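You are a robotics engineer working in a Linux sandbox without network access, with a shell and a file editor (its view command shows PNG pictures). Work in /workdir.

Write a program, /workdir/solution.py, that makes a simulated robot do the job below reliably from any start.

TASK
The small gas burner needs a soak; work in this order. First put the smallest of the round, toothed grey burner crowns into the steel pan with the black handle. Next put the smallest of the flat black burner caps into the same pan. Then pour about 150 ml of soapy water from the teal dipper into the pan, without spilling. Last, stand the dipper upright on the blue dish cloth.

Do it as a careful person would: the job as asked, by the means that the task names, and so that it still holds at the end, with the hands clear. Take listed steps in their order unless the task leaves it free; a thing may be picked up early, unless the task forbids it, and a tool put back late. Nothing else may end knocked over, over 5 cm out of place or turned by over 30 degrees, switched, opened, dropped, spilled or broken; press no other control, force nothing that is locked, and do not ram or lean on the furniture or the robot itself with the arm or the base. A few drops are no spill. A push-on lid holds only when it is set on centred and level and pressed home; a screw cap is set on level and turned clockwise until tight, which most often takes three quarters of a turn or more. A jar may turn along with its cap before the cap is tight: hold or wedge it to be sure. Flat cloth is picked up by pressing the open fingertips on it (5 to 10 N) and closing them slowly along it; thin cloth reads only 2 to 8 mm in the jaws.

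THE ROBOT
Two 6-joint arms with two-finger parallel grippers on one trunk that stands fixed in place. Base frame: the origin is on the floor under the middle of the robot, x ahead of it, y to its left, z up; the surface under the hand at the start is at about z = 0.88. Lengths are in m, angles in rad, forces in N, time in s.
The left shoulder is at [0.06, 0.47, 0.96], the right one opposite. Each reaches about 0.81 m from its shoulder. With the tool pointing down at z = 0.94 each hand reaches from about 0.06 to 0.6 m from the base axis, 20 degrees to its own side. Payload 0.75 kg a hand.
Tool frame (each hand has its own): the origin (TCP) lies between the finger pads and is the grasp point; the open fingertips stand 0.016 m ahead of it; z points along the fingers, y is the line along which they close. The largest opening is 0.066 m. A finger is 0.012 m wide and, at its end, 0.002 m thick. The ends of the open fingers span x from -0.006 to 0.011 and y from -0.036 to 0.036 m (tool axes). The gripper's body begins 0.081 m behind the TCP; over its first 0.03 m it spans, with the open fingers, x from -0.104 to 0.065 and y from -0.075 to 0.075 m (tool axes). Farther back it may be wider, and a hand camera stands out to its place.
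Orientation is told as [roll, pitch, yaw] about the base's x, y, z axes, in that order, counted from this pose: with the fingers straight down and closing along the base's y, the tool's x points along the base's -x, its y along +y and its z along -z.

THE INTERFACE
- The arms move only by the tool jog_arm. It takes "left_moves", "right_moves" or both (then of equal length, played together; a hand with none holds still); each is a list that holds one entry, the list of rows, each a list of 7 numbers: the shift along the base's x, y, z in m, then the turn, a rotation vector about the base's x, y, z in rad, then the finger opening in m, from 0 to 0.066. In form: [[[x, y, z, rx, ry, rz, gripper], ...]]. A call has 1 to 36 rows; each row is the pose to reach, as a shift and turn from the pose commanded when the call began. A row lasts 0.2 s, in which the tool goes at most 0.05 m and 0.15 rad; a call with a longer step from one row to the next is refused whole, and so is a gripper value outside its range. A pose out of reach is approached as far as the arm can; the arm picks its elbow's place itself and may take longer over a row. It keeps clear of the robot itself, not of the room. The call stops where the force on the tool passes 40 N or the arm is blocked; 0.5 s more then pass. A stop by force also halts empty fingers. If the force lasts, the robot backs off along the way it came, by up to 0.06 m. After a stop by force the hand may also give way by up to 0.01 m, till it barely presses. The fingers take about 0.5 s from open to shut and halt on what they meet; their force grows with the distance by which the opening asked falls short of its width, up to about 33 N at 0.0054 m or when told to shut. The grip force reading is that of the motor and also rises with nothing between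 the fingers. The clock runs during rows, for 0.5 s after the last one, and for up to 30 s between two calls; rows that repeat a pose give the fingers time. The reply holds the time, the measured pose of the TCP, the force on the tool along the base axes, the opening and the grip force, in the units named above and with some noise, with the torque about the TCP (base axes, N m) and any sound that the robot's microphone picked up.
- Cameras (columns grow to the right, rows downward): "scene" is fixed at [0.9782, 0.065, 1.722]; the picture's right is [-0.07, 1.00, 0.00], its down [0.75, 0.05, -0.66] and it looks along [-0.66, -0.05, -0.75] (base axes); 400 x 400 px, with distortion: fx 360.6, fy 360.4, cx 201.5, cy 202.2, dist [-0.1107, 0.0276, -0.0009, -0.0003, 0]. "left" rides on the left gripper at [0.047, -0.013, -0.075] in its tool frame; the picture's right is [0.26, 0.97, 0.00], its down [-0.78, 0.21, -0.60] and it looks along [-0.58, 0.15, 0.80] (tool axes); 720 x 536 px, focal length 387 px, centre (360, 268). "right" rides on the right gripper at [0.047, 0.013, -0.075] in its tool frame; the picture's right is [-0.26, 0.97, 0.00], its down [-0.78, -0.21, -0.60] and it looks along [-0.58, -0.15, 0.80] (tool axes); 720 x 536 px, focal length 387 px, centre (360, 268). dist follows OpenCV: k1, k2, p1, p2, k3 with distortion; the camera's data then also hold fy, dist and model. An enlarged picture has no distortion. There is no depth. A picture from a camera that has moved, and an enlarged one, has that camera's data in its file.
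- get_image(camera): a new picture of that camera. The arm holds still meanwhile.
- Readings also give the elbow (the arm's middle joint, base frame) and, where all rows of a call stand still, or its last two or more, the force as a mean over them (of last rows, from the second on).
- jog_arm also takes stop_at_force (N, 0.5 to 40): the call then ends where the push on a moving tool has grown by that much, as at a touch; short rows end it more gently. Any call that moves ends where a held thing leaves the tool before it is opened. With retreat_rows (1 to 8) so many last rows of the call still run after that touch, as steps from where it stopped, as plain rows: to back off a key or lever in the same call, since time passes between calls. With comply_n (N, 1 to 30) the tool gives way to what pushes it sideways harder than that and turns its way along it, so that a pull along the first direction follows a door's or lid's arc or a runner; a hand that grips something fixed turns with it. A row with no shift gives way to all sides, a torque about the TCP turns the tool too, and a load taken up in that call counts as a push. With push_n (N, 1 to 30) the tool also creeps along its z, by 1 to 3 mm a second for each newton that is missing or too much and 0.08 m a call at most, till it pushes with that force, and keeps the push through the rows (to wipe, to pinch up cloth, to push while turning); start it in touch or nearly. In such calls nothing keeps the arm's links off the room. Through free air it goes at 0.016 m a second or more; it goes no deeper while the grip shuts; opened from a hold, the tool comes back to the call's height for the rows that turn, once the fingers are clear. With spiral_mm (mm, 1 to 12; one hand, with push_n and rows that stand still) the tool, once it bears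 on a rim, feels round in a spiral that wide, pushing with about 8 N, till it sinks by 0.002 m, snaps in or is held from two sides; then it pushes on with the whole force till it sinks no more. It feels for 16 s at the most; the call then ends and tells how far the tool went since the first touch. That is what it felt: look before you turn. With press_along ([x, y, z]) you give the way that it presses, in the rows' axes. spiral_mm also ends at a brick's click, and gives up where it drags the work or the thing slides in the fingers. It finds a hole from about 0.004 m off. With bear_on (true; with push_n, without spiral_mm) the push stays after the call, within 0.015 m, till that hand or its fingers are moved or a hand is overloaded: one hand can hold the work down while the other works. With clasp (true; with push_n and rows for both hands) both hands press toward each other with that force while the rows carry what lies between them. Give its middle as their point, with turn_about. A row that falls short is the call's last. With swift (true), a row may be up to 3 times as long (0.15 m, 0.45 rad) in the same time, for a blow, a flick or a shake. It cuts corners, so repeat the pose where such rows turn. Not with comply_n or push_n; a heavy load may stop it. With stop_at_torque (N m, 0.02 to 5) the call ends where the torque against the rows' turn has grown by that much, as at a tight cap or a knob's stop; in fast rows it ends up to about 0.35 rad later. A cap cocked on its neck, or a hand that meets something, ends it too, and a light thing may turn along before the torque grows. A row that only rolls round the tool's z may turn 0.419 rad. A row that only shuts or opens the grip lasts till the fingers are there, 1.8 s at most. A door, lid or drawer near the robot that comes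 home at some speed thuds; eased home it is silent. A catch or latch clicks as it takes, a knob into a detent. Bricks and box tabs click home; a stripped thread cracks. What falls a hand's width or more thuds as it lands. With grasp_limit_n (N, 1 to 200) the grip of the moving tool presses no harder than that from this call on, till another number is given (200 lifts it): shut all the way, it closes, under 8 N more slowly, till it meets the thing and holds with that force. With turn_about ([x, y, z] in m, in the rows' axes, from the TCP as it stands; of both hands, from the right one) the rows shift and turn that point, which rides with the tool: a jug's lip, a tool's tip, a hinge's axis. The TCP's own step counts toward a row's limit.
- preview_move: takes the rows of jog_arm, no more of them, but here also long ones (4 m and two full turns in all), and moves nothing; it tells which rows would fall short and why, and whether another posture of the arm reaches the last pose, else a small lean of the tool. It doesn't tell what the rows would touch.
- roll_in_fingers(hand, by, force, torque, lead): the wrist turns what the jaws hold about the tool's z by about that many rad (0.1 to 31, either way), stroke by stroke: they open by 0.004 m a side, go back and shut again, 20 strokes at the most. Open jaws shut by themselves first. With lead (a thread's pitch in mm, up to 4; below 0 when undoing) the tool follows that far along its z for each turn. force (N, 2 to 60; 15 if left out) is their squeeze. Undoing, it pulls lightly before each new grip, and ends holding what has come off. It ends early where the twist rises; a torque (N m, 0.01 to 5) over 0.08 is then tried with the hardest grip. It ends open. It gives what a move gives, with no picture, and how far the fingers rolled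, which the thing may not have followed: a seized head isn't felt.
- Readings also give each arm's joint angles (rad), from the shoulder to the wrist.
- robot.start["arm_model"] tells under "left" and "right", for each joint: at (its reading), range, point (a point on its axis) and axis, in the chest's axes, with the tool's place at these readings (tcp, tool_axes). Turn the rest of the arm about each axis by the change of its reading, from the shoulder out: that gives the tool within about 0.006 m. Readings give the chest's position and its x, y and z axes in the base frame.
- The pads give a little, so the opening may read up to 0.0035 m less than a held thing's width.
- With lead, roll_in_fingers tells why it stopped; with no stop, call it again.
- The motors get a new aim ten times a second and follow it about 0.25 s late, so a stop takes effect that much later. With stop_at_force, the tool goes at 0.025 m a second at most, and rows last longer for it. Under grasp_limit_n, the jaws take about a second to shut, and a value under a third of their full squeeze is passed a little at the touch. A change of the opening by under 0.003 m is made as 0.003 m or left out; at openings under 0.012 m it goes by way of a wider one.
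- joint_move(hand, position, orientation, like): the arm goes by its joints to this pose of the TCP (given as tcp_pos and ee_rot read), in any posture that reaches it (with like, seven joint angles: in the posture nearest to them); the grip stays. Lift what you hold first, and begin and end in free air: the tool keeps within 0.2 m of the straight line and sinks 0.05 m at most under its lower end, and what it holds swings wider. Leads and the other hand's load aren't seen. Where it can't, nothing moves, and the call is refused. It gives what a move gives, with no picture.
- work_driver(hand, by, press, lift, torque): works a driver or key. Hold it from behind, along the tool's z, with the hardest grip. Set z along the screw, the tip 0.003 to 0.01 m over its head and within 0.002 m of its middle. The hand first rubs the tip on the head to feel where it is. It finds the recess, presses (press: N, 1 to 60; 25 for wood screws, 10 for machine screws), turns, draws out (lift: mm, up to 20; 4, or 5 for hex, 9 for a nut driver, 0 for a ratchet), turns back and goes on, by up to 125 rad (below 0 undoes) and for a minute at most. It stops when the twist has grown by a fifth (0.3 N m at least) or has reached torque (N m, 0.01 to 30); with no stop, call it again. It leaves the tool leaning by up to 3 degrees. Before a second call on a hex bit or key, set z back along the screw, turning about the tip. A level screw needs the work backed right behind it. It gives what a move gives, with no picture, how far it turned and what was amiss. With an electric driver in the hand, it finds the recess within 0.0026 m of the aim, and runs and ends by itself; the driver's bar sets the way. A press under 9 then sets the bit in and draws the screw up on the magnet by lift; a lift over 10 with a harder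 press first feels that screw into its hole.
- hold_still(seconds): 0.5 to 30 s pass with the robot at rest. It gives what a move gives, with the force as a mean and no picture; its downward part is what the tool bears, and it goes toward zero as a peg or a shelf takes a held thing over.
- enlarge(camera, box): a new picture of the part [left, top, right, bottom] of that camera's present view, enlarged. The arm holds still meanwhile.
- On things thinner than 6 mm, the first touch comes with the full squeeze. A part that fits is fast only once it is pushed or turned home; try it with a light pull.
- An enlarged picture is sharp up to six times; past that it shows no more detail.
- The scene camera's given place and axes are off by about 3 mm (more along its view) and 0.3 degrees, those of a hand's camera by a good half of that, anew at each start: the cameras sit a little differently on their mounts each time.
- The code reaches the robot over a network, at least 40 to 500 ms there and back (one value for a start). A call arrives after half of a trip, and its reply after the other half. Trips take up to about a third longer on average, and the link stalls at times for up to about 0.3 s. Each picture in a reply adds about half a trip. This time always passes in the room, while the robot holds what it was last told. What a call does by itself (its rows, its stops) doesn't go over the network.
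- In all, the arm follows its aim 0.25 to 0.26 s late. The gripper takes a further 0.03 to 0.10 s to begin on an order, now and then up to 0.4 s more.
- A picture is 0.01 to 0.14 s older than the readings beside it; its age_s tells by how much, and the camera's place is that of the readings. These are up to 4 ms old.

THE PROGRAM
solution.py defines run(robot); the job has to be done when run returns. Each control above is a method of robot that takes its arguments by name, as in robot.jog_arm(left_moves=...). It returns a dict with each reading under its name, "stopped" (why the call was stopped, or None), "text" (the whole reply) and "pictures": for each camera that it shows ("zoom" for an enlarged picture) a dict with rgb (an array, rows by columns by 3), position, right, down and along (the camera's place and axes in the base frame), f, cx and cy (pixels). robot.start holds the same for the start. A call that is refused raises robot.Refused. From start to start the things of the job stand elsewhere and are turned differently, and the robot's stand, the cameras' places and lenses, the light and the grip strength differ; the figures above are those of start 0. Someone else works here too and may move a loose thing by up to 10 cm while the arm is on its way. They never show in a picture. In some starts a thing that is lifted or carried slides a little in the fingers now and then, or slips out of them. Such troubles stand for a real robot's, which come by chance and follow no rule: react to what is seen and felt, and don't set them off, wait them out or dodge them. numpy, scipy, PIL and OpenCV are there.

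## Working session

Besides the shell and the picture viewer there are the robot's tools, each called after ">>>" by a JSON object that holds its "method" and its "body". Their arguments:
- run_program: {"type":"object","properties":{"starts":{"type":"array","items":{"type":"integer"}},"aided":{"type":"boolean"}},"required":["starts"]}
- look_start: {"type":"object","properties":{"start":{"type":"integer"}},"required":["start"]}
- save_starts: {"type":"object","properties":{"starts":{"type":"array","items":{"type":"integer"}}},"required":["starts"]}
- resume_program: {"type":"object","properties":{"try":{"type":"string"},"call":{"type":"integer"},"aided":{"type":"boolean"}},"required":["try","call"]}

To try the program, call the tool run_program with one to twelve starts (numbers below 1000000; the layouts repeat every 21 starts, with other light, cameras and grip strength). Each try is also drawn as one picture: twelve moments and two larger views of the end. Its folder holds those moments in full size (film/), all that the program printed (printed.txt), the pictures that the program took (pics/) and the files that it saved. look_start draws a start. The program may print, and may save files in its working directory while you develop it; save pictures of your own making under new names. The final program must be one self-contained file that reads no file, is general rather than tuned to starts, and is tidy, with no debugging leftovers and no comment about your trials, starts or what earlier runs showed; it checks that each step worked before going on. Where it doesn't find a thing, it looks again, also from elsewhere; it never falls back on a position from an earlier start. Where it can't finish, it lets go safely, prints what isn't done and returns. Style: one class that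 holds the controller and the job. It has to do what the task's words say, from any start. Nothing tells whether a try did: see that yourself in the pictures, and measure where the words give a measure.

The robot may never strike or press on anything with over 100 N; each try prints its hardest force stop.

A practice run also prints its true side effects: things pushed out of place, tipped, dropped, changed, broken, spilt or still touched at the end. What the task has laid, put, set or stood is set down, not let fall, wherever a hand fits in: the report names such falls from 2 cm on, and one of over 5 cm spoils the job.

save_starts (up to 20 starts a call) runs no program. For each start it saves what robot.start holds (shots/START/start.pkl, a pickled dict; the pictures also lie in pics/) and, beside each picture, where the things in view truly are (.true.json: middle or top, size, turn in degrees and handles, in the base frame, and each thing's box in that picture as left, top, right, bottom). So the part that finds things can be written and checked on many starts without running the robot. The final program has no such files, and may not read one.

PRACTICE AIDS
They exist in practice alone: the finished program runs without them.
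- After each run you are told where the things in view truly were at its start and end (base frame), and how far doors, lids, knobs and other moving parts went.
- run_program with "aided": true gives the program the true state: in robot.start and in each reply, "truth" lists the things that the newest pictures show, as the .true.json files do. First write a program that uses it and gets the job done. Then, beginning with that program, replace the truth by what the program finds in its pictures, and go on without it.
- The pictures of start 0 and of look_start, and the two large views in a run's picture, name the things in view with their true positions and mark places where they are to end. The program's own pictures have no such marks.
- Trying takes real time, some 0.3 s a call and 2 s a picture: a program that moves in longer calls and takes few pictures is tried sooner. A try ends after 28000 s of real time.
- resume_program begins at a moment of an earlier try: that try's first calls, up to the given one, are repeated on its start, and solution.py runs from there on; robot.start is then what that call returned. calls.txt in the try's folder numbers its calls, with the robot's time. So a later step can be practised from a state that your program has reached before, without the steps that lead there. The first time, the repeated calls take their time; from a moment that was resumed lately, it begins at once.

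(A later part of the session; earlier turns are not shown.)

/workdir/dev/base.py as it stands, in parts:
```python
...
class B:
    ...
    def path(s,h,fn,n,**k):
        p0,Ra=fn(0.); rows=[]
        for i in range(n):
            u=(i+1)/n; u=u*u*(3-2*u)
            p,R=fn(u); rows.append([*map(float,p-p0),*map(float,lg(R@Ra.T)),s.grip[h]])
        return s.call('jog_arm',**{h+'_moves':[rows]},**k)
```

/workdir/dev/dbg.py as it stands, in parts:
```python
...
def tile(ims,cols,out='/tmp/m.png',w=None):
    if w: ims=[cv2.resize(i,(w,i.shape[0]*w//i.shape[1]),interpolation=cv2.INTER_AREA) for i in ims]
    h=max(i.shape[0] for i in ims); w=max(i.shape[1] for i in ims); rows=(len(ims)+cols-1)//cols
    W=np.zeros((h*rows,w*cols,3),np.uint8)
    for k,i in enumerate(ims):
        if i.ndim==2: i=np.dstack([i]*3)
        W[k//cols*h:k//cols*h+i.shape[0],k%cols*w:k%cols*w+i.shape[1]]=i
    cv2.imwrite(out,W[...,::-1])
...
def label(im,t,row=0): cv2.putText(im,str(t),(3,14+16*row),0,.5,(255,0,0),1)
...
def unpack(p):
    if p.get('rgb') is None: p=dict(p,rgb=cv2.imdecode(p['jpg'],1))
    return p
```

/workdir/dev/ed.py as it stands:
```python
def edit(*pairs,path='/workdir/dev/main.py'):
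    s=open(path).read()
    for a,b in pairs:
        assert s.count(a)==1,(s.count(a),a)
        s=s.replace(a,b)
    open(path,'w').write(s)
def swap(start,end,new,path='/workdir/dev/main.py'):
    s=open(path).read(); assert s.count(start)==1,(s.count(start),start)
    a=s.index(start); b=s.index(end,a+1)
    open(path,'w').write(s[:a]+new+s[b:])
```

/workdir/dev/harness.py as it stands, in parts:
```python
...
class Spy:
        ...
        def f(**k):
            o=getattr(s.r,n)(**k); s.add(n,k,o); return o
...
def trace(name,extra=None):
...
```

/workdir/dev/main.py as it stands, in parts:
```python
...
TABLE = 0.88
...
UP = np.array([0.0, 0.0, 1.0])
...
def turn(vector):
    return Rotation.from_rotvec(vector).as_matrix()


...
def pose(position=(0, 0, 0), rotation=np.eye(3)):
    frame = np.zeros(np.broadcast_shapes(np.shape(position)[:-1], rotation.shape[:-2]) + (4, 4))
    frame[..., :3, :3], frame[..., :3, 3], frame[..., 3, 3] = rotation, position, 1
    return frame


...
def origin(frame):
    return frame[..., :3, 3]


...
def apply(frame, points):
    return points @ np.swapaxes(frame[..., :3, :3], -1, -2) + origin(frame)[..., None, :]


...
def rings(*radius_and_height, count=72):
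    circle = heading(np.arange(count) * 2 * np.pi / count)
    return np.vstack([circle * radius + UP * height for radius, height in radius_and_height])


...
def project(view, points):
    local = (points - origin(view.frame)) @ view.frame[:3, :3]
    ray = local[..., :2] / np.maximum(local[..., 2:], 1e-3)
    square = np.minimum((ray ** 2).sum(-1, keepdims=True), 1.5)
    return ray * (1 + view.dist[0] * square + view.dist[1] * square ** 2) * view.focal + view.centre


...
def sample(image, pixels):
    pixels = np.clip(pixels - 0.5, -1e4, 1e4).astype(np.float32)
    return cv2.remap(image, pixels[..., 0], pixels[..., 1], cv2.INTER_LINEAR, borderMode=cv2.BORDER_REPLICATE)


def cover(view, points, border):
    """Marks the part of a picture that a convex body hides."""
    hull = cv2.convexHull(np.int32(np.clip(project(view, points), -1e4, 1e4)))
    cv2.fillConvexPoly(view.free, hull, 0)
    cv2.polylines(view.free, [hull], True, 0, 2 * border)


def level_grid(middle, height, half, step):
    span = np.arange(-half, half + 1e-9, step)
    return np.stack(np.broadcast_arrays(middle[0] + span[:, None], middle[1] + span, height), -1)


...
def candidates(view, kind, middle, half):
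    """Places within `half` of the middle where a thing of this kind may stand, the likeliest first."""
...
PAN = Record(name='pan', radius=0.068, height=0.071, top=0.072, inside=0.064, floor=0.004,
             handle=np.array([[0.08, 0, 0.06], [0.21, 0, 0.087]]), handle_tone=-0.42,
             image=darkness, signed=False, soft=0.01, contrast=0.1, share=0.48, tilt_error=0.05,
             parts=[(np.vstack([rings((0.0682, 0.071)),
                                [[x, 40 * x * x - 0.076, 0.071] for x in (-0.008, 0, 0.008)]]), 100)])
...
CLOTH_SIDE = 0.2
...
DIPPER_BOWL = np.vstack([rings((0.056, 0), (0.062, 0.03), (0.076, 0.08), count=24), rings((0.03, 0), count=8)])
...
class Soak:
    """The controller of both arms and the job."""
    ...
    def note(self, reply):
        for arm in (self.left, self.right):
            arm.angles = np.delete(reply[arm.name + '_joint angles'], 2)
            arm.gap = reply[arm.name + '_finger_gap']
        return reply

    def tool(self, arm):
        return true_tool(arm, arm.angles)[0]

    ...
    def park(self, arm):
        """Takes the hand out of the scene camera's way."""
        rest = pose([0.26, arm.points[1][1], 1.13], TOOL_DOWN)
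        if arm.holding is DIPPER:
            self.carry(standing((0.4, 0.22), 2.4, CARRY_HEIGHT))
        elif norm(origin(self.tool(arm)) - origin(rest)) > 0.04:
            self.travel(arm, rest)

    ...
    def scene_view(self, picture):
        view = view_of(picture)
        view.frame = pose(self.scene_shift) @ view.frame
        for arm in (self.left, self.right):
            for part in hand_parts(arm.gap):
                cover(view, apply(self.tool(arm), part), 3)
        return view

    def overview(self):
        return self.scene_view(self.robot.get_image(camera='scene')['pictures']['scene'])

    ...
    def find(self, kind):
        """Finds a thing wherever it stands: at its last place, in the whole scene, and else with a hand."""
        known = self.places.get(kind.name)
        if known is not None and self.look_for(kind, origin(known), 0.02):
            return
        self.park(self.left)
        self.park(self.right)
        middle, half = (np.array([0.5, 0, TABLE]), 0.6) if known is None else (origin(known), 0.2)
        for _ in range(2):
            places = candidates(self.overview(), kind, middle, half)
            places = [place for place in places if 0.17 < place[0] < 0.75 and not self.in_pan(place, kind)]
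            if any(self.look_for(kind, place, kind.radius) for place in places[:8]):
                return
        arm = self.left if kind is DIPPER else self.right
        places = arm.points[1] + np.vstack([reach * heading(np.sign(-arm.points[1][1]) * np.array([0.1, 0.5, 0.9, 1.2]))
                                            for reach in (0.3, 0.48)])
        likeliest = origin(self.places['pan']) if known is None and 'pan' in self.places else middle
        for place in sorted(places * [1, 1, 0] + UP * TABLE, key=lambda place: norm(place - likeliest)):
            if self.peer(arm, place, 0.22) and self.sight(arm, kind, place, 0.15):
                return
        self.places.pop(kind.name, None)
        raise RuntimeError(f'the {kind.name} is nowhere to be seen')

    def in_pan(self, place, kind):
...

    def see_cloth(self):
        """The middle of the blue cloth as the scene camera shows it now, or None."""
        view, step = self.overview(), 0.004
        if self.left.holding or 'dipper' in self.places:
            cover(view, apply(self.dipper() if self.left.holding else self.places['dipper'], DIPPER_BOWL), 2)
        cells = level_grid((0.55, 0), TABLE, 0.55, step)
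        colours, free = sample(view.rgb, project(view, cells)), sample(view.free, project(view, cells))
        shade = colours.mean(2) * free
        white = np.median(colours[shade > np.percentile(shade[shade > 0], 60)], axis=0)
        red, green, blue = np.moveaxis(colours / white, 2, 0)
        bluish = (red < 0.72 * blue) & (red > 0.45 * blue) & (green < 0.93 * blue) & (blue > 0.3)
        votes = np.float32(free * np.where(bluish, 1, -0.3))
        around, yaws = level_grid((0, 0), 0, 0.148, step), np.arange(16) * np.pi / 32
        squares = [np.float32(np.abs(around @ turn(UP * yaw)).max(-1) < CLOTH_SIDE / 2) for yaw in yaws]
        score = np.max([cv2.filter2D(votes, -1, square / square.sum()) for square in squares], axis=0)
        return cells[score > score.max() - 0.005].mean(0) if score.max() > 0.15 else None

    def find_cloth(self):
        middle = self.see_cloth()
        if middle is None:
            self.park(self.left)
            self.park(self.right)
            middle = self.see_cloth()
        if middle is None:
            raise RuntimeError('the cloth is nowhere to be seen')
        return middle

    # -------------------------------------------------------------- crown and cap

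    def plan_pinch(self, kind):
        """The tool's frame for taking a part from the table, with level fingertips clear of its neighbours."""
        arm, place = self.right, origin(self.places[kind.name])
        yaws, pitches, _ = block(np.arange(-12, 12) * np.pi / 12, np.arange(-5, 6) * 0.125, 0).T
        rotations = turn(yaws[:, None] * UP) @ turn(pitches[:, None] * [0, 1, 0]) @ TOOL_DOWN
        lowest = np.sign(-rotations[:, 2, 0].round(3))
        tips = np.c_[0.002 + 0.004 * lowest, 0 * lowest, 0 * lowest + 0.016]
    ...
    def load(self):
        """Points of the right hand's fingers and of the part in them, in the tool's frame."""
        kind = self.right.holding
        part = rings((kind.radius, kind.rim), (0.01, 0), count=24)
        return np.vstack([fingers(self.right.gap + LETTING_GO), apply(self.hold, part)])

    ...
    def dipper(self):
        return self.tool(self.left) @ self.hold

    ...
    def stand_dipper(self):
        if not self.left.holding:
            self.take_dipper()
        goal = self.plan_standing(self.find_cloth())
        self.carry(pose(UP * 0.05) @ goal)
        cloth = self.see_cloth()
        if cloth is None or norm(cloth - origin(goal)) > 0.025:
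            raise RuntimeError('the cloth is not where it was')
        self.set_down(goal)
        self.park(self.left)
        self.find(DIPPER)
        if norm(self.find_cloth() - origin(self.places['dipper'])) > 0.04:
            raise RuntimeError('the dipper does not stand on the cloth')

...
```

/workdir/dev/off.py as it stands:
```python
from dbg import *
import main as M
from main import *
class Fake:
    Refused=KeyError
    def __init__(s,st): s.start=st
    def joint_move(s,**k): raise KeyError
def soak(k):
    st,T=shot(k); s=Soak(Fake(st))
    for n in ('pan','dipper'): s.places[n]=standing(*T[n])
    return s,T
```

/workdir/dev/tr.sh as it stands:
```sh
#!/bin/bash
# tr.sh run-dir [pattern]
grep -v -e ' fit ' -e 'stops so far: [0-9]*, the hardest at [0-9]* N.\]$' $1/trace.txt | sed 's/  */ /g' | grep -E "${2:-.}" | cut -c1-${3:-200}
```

```bash
cd /workdir/dev; for k in 106 109 110; do echo == $k; ./tr.sh ../runs/029_start$k 'see_cloth|plan_standing' 140 | head -8; done; ./tr.sh ../runs/029_start101 . 230 | sed -n '/take_dipper/,$p' | head -10; cat show.py
```

```text
== 106
 [198-198 t387 c0.1] see_cloth() -> [0.632 0.112 0.88 ] true [nan nan nan]
 [199-198 t387 c0.0] plan_standing([0.632 0.112 0.88 ]) -> <[0.632 0.112 0.88 ] y150 l0.0> 
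 [202-202 t399 c0.1] see_cloth() -> None true [nan nan nan]
 [206-206 t410 c0.1] see_cloth() -> [0.63 0.112 0.88 ] true [nan nan nan]
 [207-206 t410 c0.0] plan_standing([0.63 0.112 0.88 ]) -> <[0.63 0.112 0.88 ] y150 l0.0> 
 [210-210 t420 c0.1] see_cloth() -> [0.6307 0.1113 0.88 ] true [nan nan nan]
 [222-222 t441 c0.1] see_cloth() -> [0.632 0.112 0.88 ] true [nan nan nan]
== 109
 [185-185 t389 c0.1] see_cloth() -> [0.628 0.112 0.88 ] true [nan nan nan]
 [186-185 t389 c0.0] plan_standing([0.628 0.112 0.88 ]) -> <[0.628 0.112 0.88 ] y150 l0.0> 
 [189-189 t400 c0.1] see_cloth() -> None true [nan nan nan]
 [193-193 t410 c0.1] see_cloth() -> [0.6267 0.1127 0.88 ] true [nan nan nan]
 [194-193 t410 c0.0] plan_standing([0.6267 0.1127 0.88 ]) -> <[0.6267 0.1127 0.88 ] y150 l0.0> 
 [197-197 t420 c0.1] see_cloth() -> None true [nan nan nan]
 [202-202 t432 c0.1] see_cloth() -> [0.6267 0.1127 0.88 ] true [nan nan nan]
 [203-202 t432 c0.0] plan_standing([0.6267 0.1127 0.88 ]) -> <[0.6267 0.1127 0.88 ] y150 l0.0> 
== 110
 [148-148 t310 c0.1] see_cloth() -> [0.628 0.108 0.88 ] true [nan nan nan]
 [149-148 t310 c0.0] plan_standing([0.628 0.108 0.88 ]) -> <[0.628 0.108 0.88 ] y150 l0.0> 
 [152-152 t322 c0.1] see_cloth() -> None true [nan nan nan]
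 [156-156 t332 c0.1] see_cloth() -> [0.628 0.108 0.88 ] true [nan nan nan]
 [157-156 t332 c0.0] plan_standing([0.628 0.108 0.88 ]) -> <[0.628 0.108 0.88 ] y150 l0.0> 
 [160-160 t343 c0.1] see_cloth() -> None true [nan nan nan]
 [165-165 t354 c0.1] see_cloth() -> [0.6293 0.1087 0.88 ] true [nan nan nan]
 [166-165 t354 c0.0] plan_standing([0.6293 0.1087 0.88 ]) -> <[0.6293 0.1087 0.88 ] y150 l0.0> 
 [84-111 t257 c2.5] take_dipper() -> None 
 [112-111 t257 c0.0] plan_pour() -> 0.5236 
 >> 112 stopped in row 12 (left hand): the held thing left the tool; the commanded pose is now the measured one ['stopped in row 12 (left hand): the held thing left the tool; the commanded pose is now the measured one']
 [112-112 t261] bring([..], 0.6) !! the dipper slipped out of the hand
 [112-112 t261] carry(<[ 0.3684 -0.1083 1. ] y120 l0.0>) !! the dipper slipped out of the hand
 [112-112 t261] hover(0.5236) !! the dipper slipped out of the hand
[84-112 t261] pour() !! the dipper slipped out of the hand
 [113-113 t268 c0.0] travel(left, <[0.26 0.4701 1.13 ] y180 l0.0>) -> None miss [2.2 0.3 3.6] [-1. 2. 0.5] F [9.4, -0.1, 8.8] m 0.29
[113-113 t268 c0.0] draw_back() -> None 
 [114-114 t271 c0.0] grip(left, 0.066) -> None gap 0.0658 F [8.9, -1.5, 4.7] z 1.1329
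# show.py run pic... : pictures with the fits drawn in
from off import *
import sys
r=sys.argv[1]; L=pickle.load(open(f'/workdir/runs/{r}/log.pkl','rb')); F=pickle.load(open(f'/workdir/runs/{r}/fits.pkl','rb'))
ims=[]
for n in map(int,sys.argv[2:]):
    p=unpack(list(L[n][2]['pictures'].values())[0]); v=view_of(p); im=p['rgb'].copy(); row=1; label(im,n)
    for f in F:
        if f[0]==n and f[1]!='end':
            v.frame=f[2]; dots(im,outline(v,f[4],KINDS[f[1]].parts)[1],[(255,0,0),(0,255,0),(255,255,0),(255,0,255)][(row-1)%4]); label(im,f'{f[1]} {f[5]:.2f}',row); row+=1
    ims.append(im)
tile(ims,min(3,len(ims)),w=600)
```

```bash
cd /workdir/dev; ./tr.sh ../runs/029_start101 'grip\(left|watch|bring|carry|!!|gauge|tip\(|hover|take_dipper|plan_pour|move\(left|>>' 200 | head -70
```

```text
 [86-86 t198 c0.0] grip(left, 0.066) -> None gap 0.066 F [0.3, -0.1, 0.7] z 1.1314
 [98-98 t237 c0.0] move(left, <[0.3881 0.1352 1.06 ] y-75 l17.3>, 0.5, 0.003) -> None miss [ 0.2 -0.5 -0.3] [ 0.1 -0.1 -0.2] F [-11.3, 13.7, -6.7] m 0.05
 [100-100 t240 c0.0] move(left, <[0.3893 0.1408 1.0142] y-67 l22.9>, 0.5, 0.003) -> None miss [-0.3 -0.2 0.7] [-0.2 0.3 -0.2] F [0.4, -0.1, 5.4] m 0.07
 [102-104 t247 c0.0] move(left, <[0.3868 0.1524 0.9755] y-67 l28.6>, 0.4, 0.002) -> None miss [-0.8 -0.7 -1.1] [-0.1 0.3 -0. ] F [9.3, -12.3, -1.8] m 0.12
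 [106-106 t250 c0.0] move(left, <[0.3783 0.1723 0.9361] y-67 l28.6>, 0.4, 0.002) -> None miss [ 0. -1.2 -1. ] [ 0.1 -0.2 0.2] F [15.9, -17.5, -0.1] m 0.15
 [108-108 t253 c0.0] grip(left, 0) -> None gap 0.018 F [16.3, -17.6, -0.1] z 0.9353
 [109-109 t253 c0.2] watch_dipper() -> view D <[0.3418 0.2589 0.8816] y-67 l0.3> gap 0.018
 [110-110 t257 c0.0] move(left, <[0.3789 0.1713 0.9633] y-67 l28.3>, 0.15, 0.006) -> None miss [1.8 0. 2.4] [-0.2 -0.3 -0. ] F [2.9, -3.6, -13.7] m 0.16
 [111-111 t257 c0.1] watch_dipper() -> view D <[0.3449 0.2563 0.9116] y-67 l0.4> gap 0.018
 [84-111 t257 c2.5] take_dipper() -> None 
 [112-111 t257 c0.0] plan_pour() -> 0.5236 
 >> 112 stopped in row 12 (left hand): the held thing left the tool; the commanded pose is now the measured one ['stopped in row 12 (left hand): the held thing left the tool; the commanded pose is now
 [112-112 t261] bring([..], 0.6) !! the dipper slipped out of the hand
 [112-112 t261] carry(<[ 0.3684 -0.1083 1. ] y120 l0.0>) !! the dipper slipped out of the hand
 [112-112 t261] hover(0.5236) !! the dipper slipped out of the hand
[84-112 t261] pour() !! the dipper slipped out of the hand
 [114-114 t271 c0.0] grip(left, 0.066) -> None gap 0.0658 F [8.9, -1.5, 4.7] z 1.1329
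 [120-120 t284 c0.0] move(left, <[0.4103 0.144 1.0631] y-57 l11.5>, 0.5, 0.003) -> None miss [-1.2 -1.1 -1.1] [ 0.3 0.2 -0.1] F [-19.1, 17.8, -11.5] m 0.06
 [122-123 t289 c0.0] move(left, <[0.4112 0.1407 1.0159] y-62 l20.1>, 0.5, 0.003) -> None miss [-0.1 -0.3 -2.2] [ 0.4 0.2 -0.1] F [-19.7, 19.9, -8.8] m 0.05
 [125-127 t295 c0.0] move(left, <[0.4084 0.1495 0.9763] y-59 l25.8>, 0.4, 0.002) -> None miss [-0.8 -0. -1.9] [ 0.3 0.2 -0.2] F [21.3, -21.8, 3.7] m 0.08
 [129-129 t298 c0.0] move(left, <[0.3985 0.1664 0.9358] y-60 l28.6>, 0.4, 0.002) -> None miss [ 0.5 0.7 -0.4] [-0.1 0.1 0.4] F [18.4, -20.7, 0.0] m 0.07
 [131-131 t301 c0.0] grip(left, 0) -> None gap 0.0187 F [17.6, -19.6, 0.7] z 0.9352
 [132-132 t301 c0.1] watch_dipper() -> view D <[0.347 0.2488 0.8793] y-57 l1.1> gap 0.0187
 [133-133 t305 c0.0] move(left, <[0.399 0.1671 0.9632] y-59 l28.6>, 0.15, 0.006) -> None miss [ 0.8 -0.7 0.1] [-0.4 0.1 -0.1] F [3.5, -3.0, -13.5] m 0.08
 [134-134 t305 c0.1] watch_dipper() -> view D <[0.3494 0.2466 0.9025] y-57 l0.9> gap 0.0185
 [114-134 t305 c1.5] take_dipper() -> None 
 [135-134 t305 c0.0] plan_pour() -> 0.5236 
 [135-135 t310 c0.0] bring([..], 0.6) -> None D <[0.299 0.3034 1.0015] y-84 l0.4> gap 0.0185
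 [136-137 t322 c0.0] bring([..], 0.6) -> None D <[0.3373 0.0763 1.0011] y-171 l0.6> gap 0.0185
 [138-139 t332 c0.0] bring([..], 0.6) -> None D <[ 0.3711 -0.105 1.0003] y121 l1.1> gap 0.0185
 [140-140 t334 c0.0] bring([..], 0.6) -> None D <[ 0.3681 -0.1083 0.9964] y120 l0.3> gap 0.0185
 [135-140 t334 c0.3] carry(<[ 0.3684 -0.1083 1. ] y120 l0.0>) -> None D <[ 0.3681 -0.1083 0.9964] y120 l0.3> gap 0.0185
 [141-141 t334 c0.1] watch_dipper() -> view D <[ 0.3679 -0.1054 1.0009] y120 l2.2> gap 0.0185
 [142-142 t336 c0.0] move(left, <[ 0.3223 -0.0267 1.0532] y118 l30.2>, 0.3, 0.003) -> None miss [0.2 1.8 2. ] [ 0.1 0.2 -0.1] F [7.8, -17.5, -2.1] m 0.81
 [135-143 t336 c0.6] hover(0.5236) -> None 
 [145-145 t339 c0.1] watch_dipper() -> view D <[ 0.3677 -0.1064 1.001 ] y120 l0.2> gap 0.0185
 [144-145 t339 c0.1] gauge(0.5236) -> 538.8 poured 0 held_back -313
 [146-146 t344 c0.0] bring([..], 0.5) -> None D <[ 0.3764 -0.1038 0.9803] y122 l19.2> gap 0.0185
 [147-147 t344 c0.1] watch_dipper() -> view D <[ 0.377 -0.1042 0.9807] y122 l18.8> gap 0.0185
 [148-148 t346 c0.0] move(left, <[ 0.3411 -0.016 1.0334] y129 l36.1>, 0.3, 0.003) -> None miss [ 0.2 1.3 -0.5] [-0.1 -0.2 0.5] F [-12.0, 14.5, -10.2] m 0.78
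 [150-151 t357 c0.1] bring([..], 0.1) -> None D <[ 0.3778 -0.1051 0.9953] y120 l31.6> gap 0.0185
 [153-153 t364 c0.1] watch_dipper() -> view D <[ 0.3777 -0.1049 0.9923] y120 l31.4> gap 0.0185
 [154-154 t367 c0.0] bring([..], 0.5) -> None D <[ 0.3683 -0.1055 0.9839] y119 l19.1> gap 0.0185
 [156-156 t374 c0.0] bring([..], 0.5) -> None D <[ 0.366 -0.1118 1.0028] y119 l0.5> gap 0.0185
 [146-156 t374 c0.8] tip(0.5236, 0.3375, 0.5545) -> None tipped 31.41
 [157-157 t374 c0.0] watch_dipper() -> view D <[ 0.3668 -0.1105 1.0026] y118 l1.8> gap 0.0185
 [158-158 t376 c0.0] move(left, <[ 0.3224 -0.0268 1.0544] y120 l30.7>, 0.3, 0.003) -> None miss [-0.9 0.5 -0.8] [-0. 0.2 -0. ] F [11.3, -22.5, 1.8] m 0.81
 [157-159 t376 c0.3] hover(0.5236) -> None 
 [161-161 t380 c0.0] watch_dipper() -> view D <[ 0.3675 -0.1069 0.9992] y120 l0.1> gap 0.0185
 [160-161 t380 c0.1] gauge(0.5236) -> 391.1 poured 148 held_back 100
 [163-163 t385 c0.0] bring([..], 0.6) -> None D <[0.5118 0.0118 0.9987] y136 l0.2> gap 0.019
 [164-164 t389 c0.0] bring([..], 0.6) -> None D <[0.6279 0.1131 1.0011] y150 l0.2> gap 0.019
 [165-165 t392 c0.0] bring([..], 0.6) -> None D <[0.6235 0.1124 0.9321] y150 l0.3> gap 0.019
 [163-165 t392 c0.2] carry(<[0.6267 0.1113 0.93 ] y150 l0.0>) -> None D <[0.6235 0.1124 0.9321] y150 l0.3> gap 0.019
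 [167-167 t392 c0.1] watch_dipper() -> view D <[0.6214 0.1146 0.9261] y150 l2.2> gap 0.019
 [168-168 t396 c0.0] move(left, <[0.5474 0.1581 0.9581] y151 l32.5>, 0.3, 0.004) -> None miss [-1. 2.3 -1.9] [ 0.2 -0.2 0. ] F [0.7, -1.2, 2.6] m 0.72
 [169-169 t396 c0.1] watch_dipper() -> view D <[0.6264 0.1138 0.8998] y150 l0.4> gap 0.019
 [170-170 t398 c0.0] move(left, <[0.547 0.1579 0.9429] y151 l32.3>, 0.3, 0.004) -> None miss [-1.1 0.2 -0.1] [-0.1 -0.2 -0.1] F [0.9, -0.3, 2.9] m 0.70
 [171-171 t398 c0.1] watch_dipper() -> view D <[0.6258 0.1113 0.8862] y150 l0.2> gap 0.019
 [172-172 t401 c0.0] move(left, <[0.5466 0.1577 0.9359] y152 l32.4>, 0.12) -> None miss [-0.9 -1.3 1.5] [ 0.1 0.1 -0.1] F [-14.4, 9.9, 0.4] m 0.69
 [173-173 t401 c0.1] watch_dipper() -> view D <[0.6259 0.1099 0.8815] y150 l0.3> gap 0.019
 [174-174 t403 c0.0] grip(left, 0.066) -> None gap 0.0658 F [-2.6, 1.7, 3.5] z 0.9390
 [175-175 t407 c0.0] move(left, <[0.5051 0.1893 1.0231] y152 l32.8>, 0.5) -> None miss [ 3.2 1.3 -3.8] [0.4 0.7 0.3] F [14.9, -9.6, 0.2] m 0.92
```

```bash
cd /workdir/dev; python - <<'E'
from off import *
L=pickle.load(open('/workdir/runs/029_start101/log.pkl','rb'))
n,k,o=L[112]
print(np.array(k['left_moves'][0]).round(3)); print(o['text'])
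ims=[]
for r,ns in (('029_start109',[185,189]),('029_start110',[148,152]),('029_start106',[202,210])):
    L=pickle.load(open(f'/workdir/runs/{r}/log.pkl','rb'))
    for n in ns:
        p=unpack(list(L[n][2]['pictures'].values())[0]); im=p['rgb'].copy(); label(im,f'{r[-3:]} {n}'); ims.append(im)
tile(ims,3,w=500)
E
```

```text
[[-0.002 -0.002  0.001  0.001 -0.    -0.012  0.   ]
 [-0.004 -0.002  0.004  0.005 -0.    -0.03   0.   ]
 [-0.006 -0.003  0.009  0.01  -0.001 -0.058  0.   ]
 [-0.01  -0.004  0.016  0.012 -0.003 -0.094  0.   ]
 [-0.014 -0.005  0.025  0.015 -0.006 -0.137  0.   ]
 [-0.018 -0.005  0.033  0.018 -0.008 -0.183  0.   ]
 [-0.024 -0.004  0.039  0.03  -0.002 -0.232  0.   ]
 [-0.029 -0.004  0.049  0.033 -0.005 -0.28   0.   ]
 [-0.033 -0.004  0.057  0.036 -0.008 -0.326  0.   ]
 [-0.037 -0.004  0.065  0.039 -0.01  -0.369  0.   ]
 [-0.041 -0.004  0.072  0.041 -0.013 -0.405  0.   ]
 [-0.043 -0.003  0.078  0.043 -0.014 -0.434  0.   ]
 [-0.045 -0.003  0.081  0.044 -0.015 -0.452  0.   ]
 [-0.046 -0.003  0.083  0.044 -0.016 -0.459  0.   ]
 [-0.046 -0.003  0.083  0.044 -0.016 -0.459  0.   ]
 [-0.046 -0.003  0.083  0.044 -0.016 -0.459  0.   ]]
time_s: 261.2
left_tcp_pos: [0.346, 0.1654, 1.0448]
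left_ee_rot: [-0.056, -0.46, 1.608]
left_force: [-3.4, 4.7, -4.3]
left_torque: [-0.24, -0.21, -0.11]
left_finger_gap: 0.0
left_grip_force: 25.7
left_joint angles: [0.955, 0.443, 0.0, 1.068, -0.319, 1.976, 2.473]
left_elbow: [0.1651, 0.3209, 1.205]
right_tcp_pos: [0.2576, -0.4668, 1.1345]
right_ee_rot: [-0.042, -0.017, -0.014]
right_force: [2.7, 1.0, 5.2]
right_torque: [-0.03, 0.37, 0.01]
right_finger_gap: 0.066
right_grip_force: 0.1
right_joint angles: [0.061, -0.506, 0.0, 1.798, -0.045, 1.836, 0.061]
right_elbow: [-0.0331, -0.476, 1.251]
left joints allow a turn about the tool's z of: [5.411, -0.524]
chest position: [0.0, 0.0001, 0.96]
chest axes: [[1.0, 0.0, 0.0], [0.0, 1.0, 0.0], [0.0, 0.0, 1.0]]
stopped in row 12 (left hand): the held thing left the tool; the commanded pose is now the measured one
```

View /tmp/m.png

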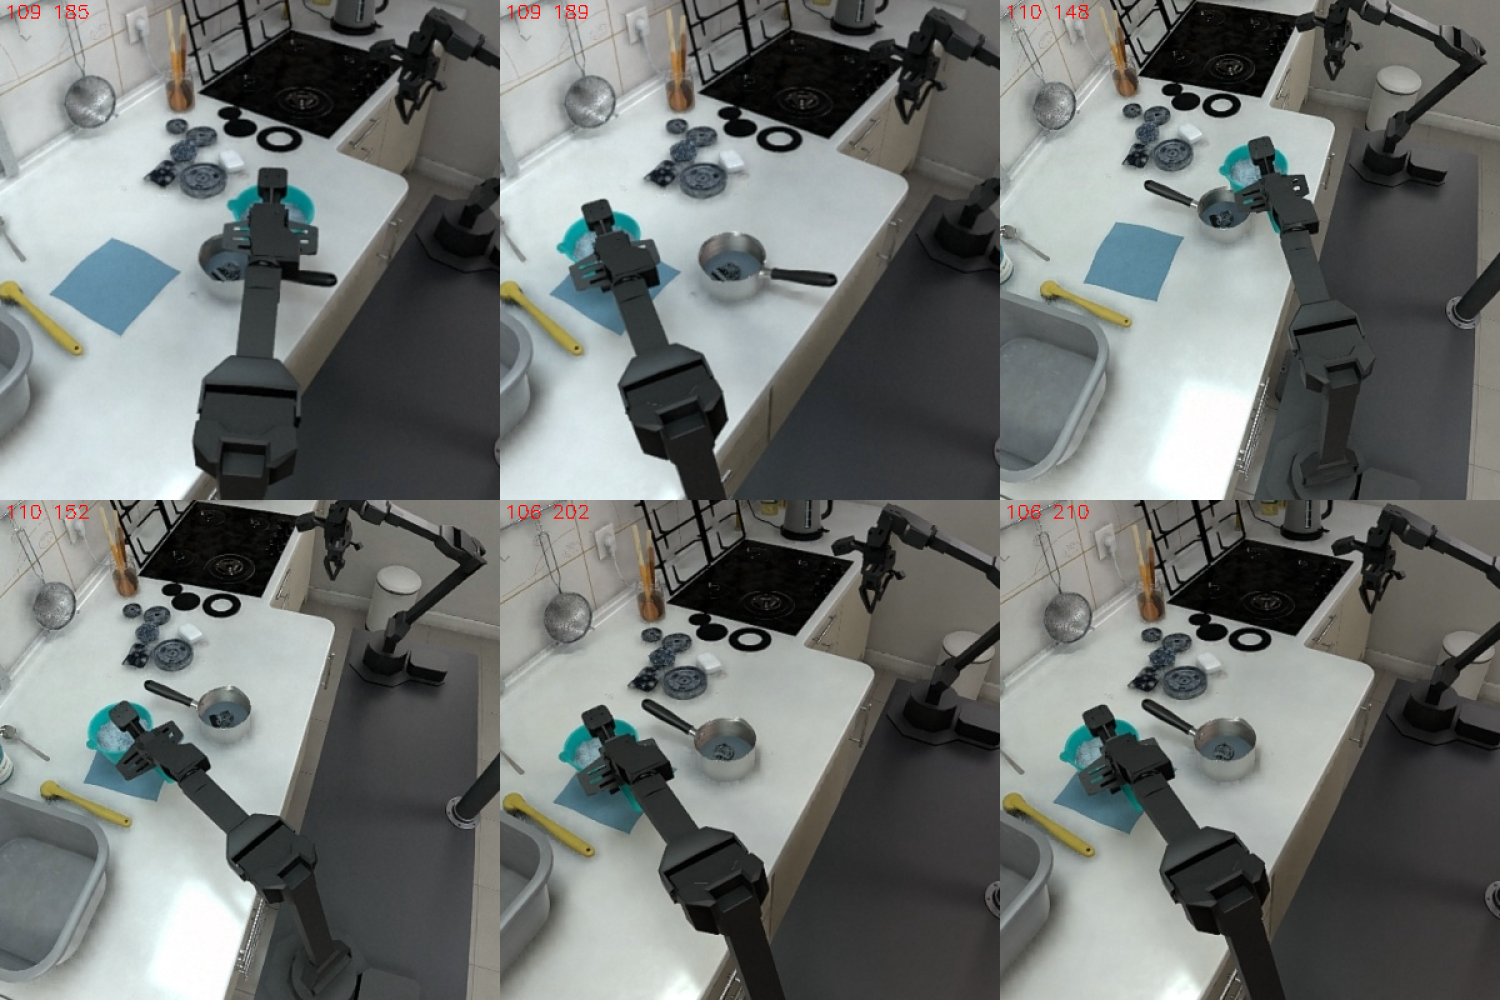

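```bash
cd /workdir/dev; python - <<'E'
import glob,pickle,os,numpy as np
tot={'dipper':0,'crown':0,'cap':0}; 
for d in sorted(glob.glob('/workdir/runs/*')):
    if not os.path.exists(d+'/jogs.pkl') or int(os.path.basename(d)[:3])<12: continue
    J=pickle.load(open(d+'/jogs.pkl','rb')); L=pickle.load(open(d+'/log.pkl','rb'))
    held={j[0]:j[2] for j in J}
    prev=None; ev=[]
    for n,(name,k,o) in enumerate(L):
        for a in ('left','right'):
            h=o[a+'_grip_force']>10 and o[a+'_finger_gap']>.01
            p=L[n-1][2]; hp=n>0 and p[a+'_grip_force']>10 and p[a+'_finger_gap']>.01
            nm=lambda o:'dipper' if a=='left' else 'cap' if o[a+'_finger_gap']>.05 else 'crown'
            if h and not hp: tot[nm(o)]+=1; t0=o['time_s']; z0=o[a+'_tcp_pos'][2]
            if hp and not h and o[a+'_finger_gap']<.01: ev.append(f"{nm(p)} lost@{n} t+{o['time_s']-t0:.0f} dz{(o[a+'_tcp_pos'][2]-z0)*1e3:.0f}")
            if hp and h and abs(o[a+'_finger_gap']-p[a+'_finger_gap'])>.0012: ev.append(f"{nm(p)} gap@{n} {p[a+'_finger_gap']}->{o[a+'_finger_gap']}")
    if ev: print(os.path.basename(d),'; '.join(ev))
print(tot)
E
```

```text
Traceback (most recent call last):
  File "<stdin>", line 10, in <module>
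KeyError: 'left_grip_force'
```

```bash
cd /workdir/dev; cat > t50.py <<'E'
import glob,pickle,os,sys,numpy as np
tot={'dipper':0,'crown':0,'cap':0}
lo=int(sys.argv[1])
for d in sorted(glob.glob('/workdir/runs/*')):
    if not os.path.exists(d+'/log.pkl') or int(os.path.basename(d)[:3])<lo: continue
    L=[(n,x[2]) for n,x in enumerate(pickle.load(open(d+'/log.pkl','rb'))) if 'left_grip_force' in x[2] and 'right_grip_force' in x[2]]
    ev=[]
    for (_,p),(n,o) in zip(L,L[1:]):
        for a in ('left','right'):
            H=lambda o:o[a+'_grip_force']>10 and o[a+'_finger_gap']>.01
            h,hp=H(o),H(p)
            nm=lambda o:'dipper' if a=='left' else 'cap' if o[a+'_finger_gap']>.05 else 'crown'
            if h and not hp: tot[nm(o)]+=1; t0=o['time_s']; z0=o[a+'_tcp_pos'][2]
            if hp and not h and o[a+'_finger_gap']<.01: ev.append(f"{nm(p)} LOST@{n} t+{o['time_s']-t0:.0f} dz{(o[a+'_tcp_pos'][2]-z0)*1e3:.0f}")
            if hp and h and abs(o[a+'_finger_gap']-p[a+'_finger_gap'])>.0012: ev.append(f"{nm(p)} gap@{n} t+{o['time_s']-t0:.0f} {p[a+'_finger_gap']*1e3:.1f}>{o[a+'_finger_gap']*1e3:.1f}")
    if ev: print(os.path.basename(d),'; '.join(ev))
print(tot)
E
python t50.py 12
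```

```text
013_start6 dipper gap@36 t+16 18.6>19.8
017_start40 cap LOST@74 t+15 dz149
020_start55 cap LOST@74 t+23 dz64
021_start52 cap LOST@87 t+3 dz85
021_start55 cap LOST@71 t+40 dz106
022_start40 cap LOST@73 t+13 dz14
022_start48 cap LOST@72 t+9 dz22; cap LOST@109 t+22 dz31
022_start52 crown LOST@40 t+2 dz26; crown LOST@75 t+2 dz25
022_start55 cap LOST@67 t+6 dz31; cap LOST@101 t+12 dz59; dipper gap@165 t+90 18.7>20.0
022_start57 crown LOST@41 t+5 dz30; crown LOST@77 t+2 dz24
024_start48 cap LOST@90 t+18 dz85; dipper gap@119 t+4 19.1>23.3
024_start55 dipper gap@121 t+11 18.5>24.0
024_start57 crown LOST@44 t+19 dz97
026_start55 cap LOST@70 t+12 dz36; cap LOST@107 t+17 dz95
026_start61 dipper gap@117 t+4 18.7>23.4
026_start63 cap LOST@72 t+18 dz69
026_start65 cap LOST@72 t+17 dz102
026_start67 cap LOST@70 t+11 dz32; cap LOST@101 t+2 dz24; cap LOST@134 t+18 dz100; cap LOST@165 t+5 dz89
026_start68 cap LOST@86 t+10 dz36
027_start58 cap LOST@85 t+14 dz21
027_start62 cap LOST@101 t+6 dz38; cap gap@144 t+11 50.9>49.0; crown LOST@147 t+23 dz81
027_start63 cap LOST@68 t+3 dz16
029_start101 dipper LOST@112 t+8 dz113
029_start109 cap LOST@69 t+13 dz35
029_start110 dipper gap@123 t+16 18.7>20.3
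029_start111 cap LOST@70 t+9 dz33; dipper gap@146 t+20 19.4>20.9
{'dipper': 71, 'crown': 65, 'cap': 89}
```

```bash
cd /workdir/dev; cat > fix18.py <<'E'
from ed import *
swap("    def see_cloth(self):","    # -------------------------------------------------------------- crown and cap",'''    def see_cloth(self):
        """The places where the blue cloth's middle may lie by what the scene camera shows of it, if it shows any."""
        view, step = self.overview(), 0.004
        cover(view, apply(self.dipper() if self.left.holding else self.places['dipper'], DIPPER_BOWL), 2)
        cover(view, apply(self.places['pan'], rings((PAN.radius, 0), (PAN.radius, PAN.top))), 2)
        cells = level_grid((0.55, 0), TABLE, 0.55, step)
        colours, free = sample(view.rgb, project(view, cells)), sample(view.free, project(view, cells))
        shade = colours.mean(2) * free
        white = np.median(colours[shade > np.percentile(shade[shade > 0], 60)], axis=0)
        red, green, blue = np.moveaxis(colours / white, 2, 0)
        bluish = (red < 0.72 * blue) & (red > 0.45 * blue) & (green < 0.93 * blue) & (blue > 0.3)
        votes = np.float32(free * np.where(bluish, 1, -0.3 * (red > 0.5)))
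        around, yaws = level_grid((0, 0), 0, 0.148, step), np.arange(16) * np.pi / 32
        squares = [np.float32(np.abs(around @ turn(UP * yaw)).max(-1) < CLOTH_SIDE / 2) for yaw in yaws]
        score = np.max([cv2.filter2D(votes, -1, square / square.sum()) for square in squares], axis=0)
        return cells[score > max(score.max() - 0.005, 0.15)]

    def find_cloth(self):
        places = self.see_cloth()
        if not len(places) or np.ptp(places, axis=0).max() > 0.03:
            self.park(self.left)
            self.park(self.right)
            places = self.see_cloth()
        if not len(places):
            raise RuntimeError('the cloth is nowhere to be seen')
        return places.mean(0)

''')
edit(("""        cloth = self.see_cloth()
        if cloth is None or norm(cloth - origin(goal)) > 0.025:
""","""        places = self.see_cloth()
        if len(places) and norm(places - origin(goal), axis=1).min() > 0.025:
"""))
E
python fix18.py
cat > t51.py <<'E'
from off import *
import glob,re,sys
np.set_printoptions(precision=0,suppress=True,linewidth=200)
for d in sorted(sum([glob.glob(f'/workdir/runs/{p}*') for p in sys.argv[1:]],[])):
    L=pickle.load(open(d+'/log.pkl','rb')); F=pickle.load(open(d+'/fits.pkl','rb'))
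    st=dict(L[0][2]); st['pictures']={c:unpack(p) for c,p in st['pictures'].items()}
    s=Soak(Fake(st)); out=[]; first=None
    ns=[int(m) for m in re.findall(r'\[(\d+)-\d+ t\d+ c[\d.]+\] see_cloth',open(d+'/trace.txt').read())]
    for n in ns[:5]:
        s.note(L[n][2]); s.scene_shift=F[-1][2]; s.places={'pan':F[-1][3]['pan'],'dipper':[f for f in F if f[1]=='dipper' and f[0]<n and f[5]>.28][-1][4]}
        hold=L[n][2]['left_finger_gap']<.03
        if hold:
            m,fr=[(f[0],f[4]) for f in F if f[1]=='dipper' and f[0]<n and f[5]>.28][-1]
            s.note(L[m][2]); h=inv(s.tool(s.left))@fr; s.note(L[n][2]); s.places['dipper']=s.tool(s.left)@h
        s.overview=lambda:s.scene_view(unpack(L[n][2]['pictures']['scene']))
        P=s.see_cloth()
        if first is None: first=P.mean(0); out.append(f'{first[:2]*1e3}')
        out.append(f'near {norm(P-first,axis=1).min()*1e3:.0f} mean {norm(P.mean(0)-first)*1e3:.0f} ptp {np.ptp(P,axis=0).max()*1e3:.0f}' if len(P) else 'none')
    print(d[-12:],' | '.join(out))
E
python t51.py 026 029
```

```text
Traceback (most recent call last):
  File "/workdir/dev/t51.py", line 10, in <module>
    s.note(L[n][2]); s.scene_shift=F[-1][2]; s.places={'pan':F[-1][3]['pan'],'dipper':[f for f in F if f[1]=='dipper' and f[0]<n and f[5]>.28][-1][4]}
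    ~~~~~~^^^^^^^^^
  File "/workdir/dev/main.py", line 450, in note
    arm.angles = np.delete(reply[arm.name + '_joint angles'], 2)
                           ~~~~~^^^^^^^^^^^^^^^^^^^^^^^^^^^^
KeyError: 'left_joint angles'
```

```bash
cd /workdir/dev; sed -i "s/    s=Soak(Fake(st)); out=\[\]; first=None/    s=Soak(Fake(st)); out=[]; first=None; R=lambda n:[x[2] for x in L[:n+1] if 'left_joint angles' in x[2]][-1]/; s/s.note(L\[n\]\[2\])/s.note(R(n))/g; s/s.note(L\[m\]\[2\])/s.note(R(m))/; s/hold=L\[n\]\[2\]/hold=R(n)/" t51.py; python t51.py 026 029
```

```text
/026_start55 [625. 119.] | near 2 mean 0 ptp 4 | near 2 mean 0 ptp 4 | near 2 mean 0 ptp 4
/026_start58 [638. 164.] | near 3 mean 0 ptp 4 | near 3 mean 0 ptp 4 | near 3 mean 1 ptp 8
/026_start59 [628. 112.] | near 2 mean 0 ptp 4 | near 2 mean 2 ptp 4 | near 2 mean 2 ptp 4
/026_start60 [628. 166.] | near 0 mean 0 ptp 0 | near 0 mean 2 ptp 4 | near 0 mean 2 ptp 4
/026_start61 [629. 165.] | near 2 mean 0 ptp 4 | near 2 mean 0 ptp 4 | near 2 mean 0 ptp 4
/026_start62 [626. 112.] | near 3 mean 0 ptp 4 | near 3 mean 2 ptp 4 | near 3 mean 2 ptp 8
/026_start63 [631. 115.] | near 2 mean 0 ptp 4 | near 2 mean 1 ptp 8 | near 2 mean 1 ptp 4
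/026_start64 [628. 118.] | near 0 mean 0 ptp 0 | near 0 mean 0 ptp 0 | near 0 mean 0 ptp 0
/026_start65 [624. 112.] | near 2 mean 0 ptp 4 | near 2 mean 0 ptp 4 | near 2 mean 0 ptp 4
/026_start66 [630. 118.] | near 2 mean 0 ptp 4 | near 2 mean 0 ptp 4 | near 2 mean 0 ptp 4
/026_start67 [632. 110.] | near 0 mean 0 ptp 0 | near 0 mean 2 ptp 4 | near 0 mean 2 ptp 4
/026_start68 [638. 114.] | near 2 mean 0 ptp 4 | near 2 mean 1 ptp 4 | near 2 mean 2 ptp 4
029_start100 [628. 168.] | near 2 mean 0 ptp 4 | near 2 mean 2 ptp 4 | near 2 mean 2 ptp 4
029_start101 [628. 110.] | near 0 mean 0 ptp 8 | near 0 mean 2 ptp 4 | near 0 mean 2 ptp 4
029_start102 [630. 168.] | near 3 mean 0 ptp 4 | near 3 mean 0 ptp 4 | near 3 mean 0 ptp 4
029_start103 [632. 160.] | near 2 mean 0 ptp 4 | near 2 mean 0 ptp 8 | near 2 mean 1 ptp 4
029_start104 [630. 120.] | near 3 mean 0 ptp 4 | near 3 mean 1 ptp 8 | near 3 mean 2 ptp 8
029_start105 [624. 118.] | near 0 mean 0 ptp 0 | near 0 mean 3 ptp 4 | near 0 mean 3 ptp 4
029_start106 [631. 111.] | near 2 mean 0 ptp 4 | none | near 2 mean 1 ptp 4 | none | near 2 mean 1 ptp 8
029_start107 [630. 114.] | near 2 mean 0 ptp 8 | near 2 mean 1 ptp 8 | near 2 mean 0 ptp 8
029_start108 [624. 116.] | near 2 mean 0 ptp 4 | near 2 mean 3 ptp 8 | near 2 mean 4 ptp 12
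029_start109 [628. 112.] | near 2 mean 0 ptp 4 | none | near 2 mean 2 ptp 4 | none | near 2 mean 2 ptp 4
029_start110 [628. 108.] | near 2 mean 0 ptp 4 | none | near 2 mean 1 ptp 4 | none | near 2 mean 1 ptp 4
029_start111 [629. 211.] | near 2 mean 0 ptp 4 | near 2 mean 1 ptp 4 | near 2 mean 1 ptp 4
```

```bash
cd /workdir/dev; cat > fix19.py <<'E'
from ed import *
edit(("""        middle, half = (np.array([0.5, 0, TABLE]), 0.6) if known is None else (origin(known), 0.2)
        for _ in range(2):
            places = candidates(self.overview(), kind, middle, half)
""","""        everywhere = np.array([0.5, 0, TABLE]), 0.6
        for middle, half in (everywhere if known is None else (origin(known), 0.2), everywhere):
            places = candidates(self.overview(), kind, middle, half)
"""),
("""        likeliest = origin(self.places['pan']) if known is None and 'pan' in self.places else middle
""","""        likeliest = origin(self.places.get(kind.name, self.places.get('pan', pose(middle))))
"""),
("""        self.places.pop(kind.name, None)
        raise RuntimeError(f'the {kind.name} is nowhere to be seen')
""","""        if kind.handle is None:
            self.places.pop(kind.name, None)
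        raise RuntimeError(f'the {kind.name} is nowhere to be seen')
"""))
E
python fix19.py; sed -i "s/^trace('see_cloth'.*/trace('see_cloth',lambda s,r:f'{r.mean(0) if len(r) else None} n {len(r)}')/" harness.py; cat main.py harness.py > ../solution.py
```

```text
(no output)
```

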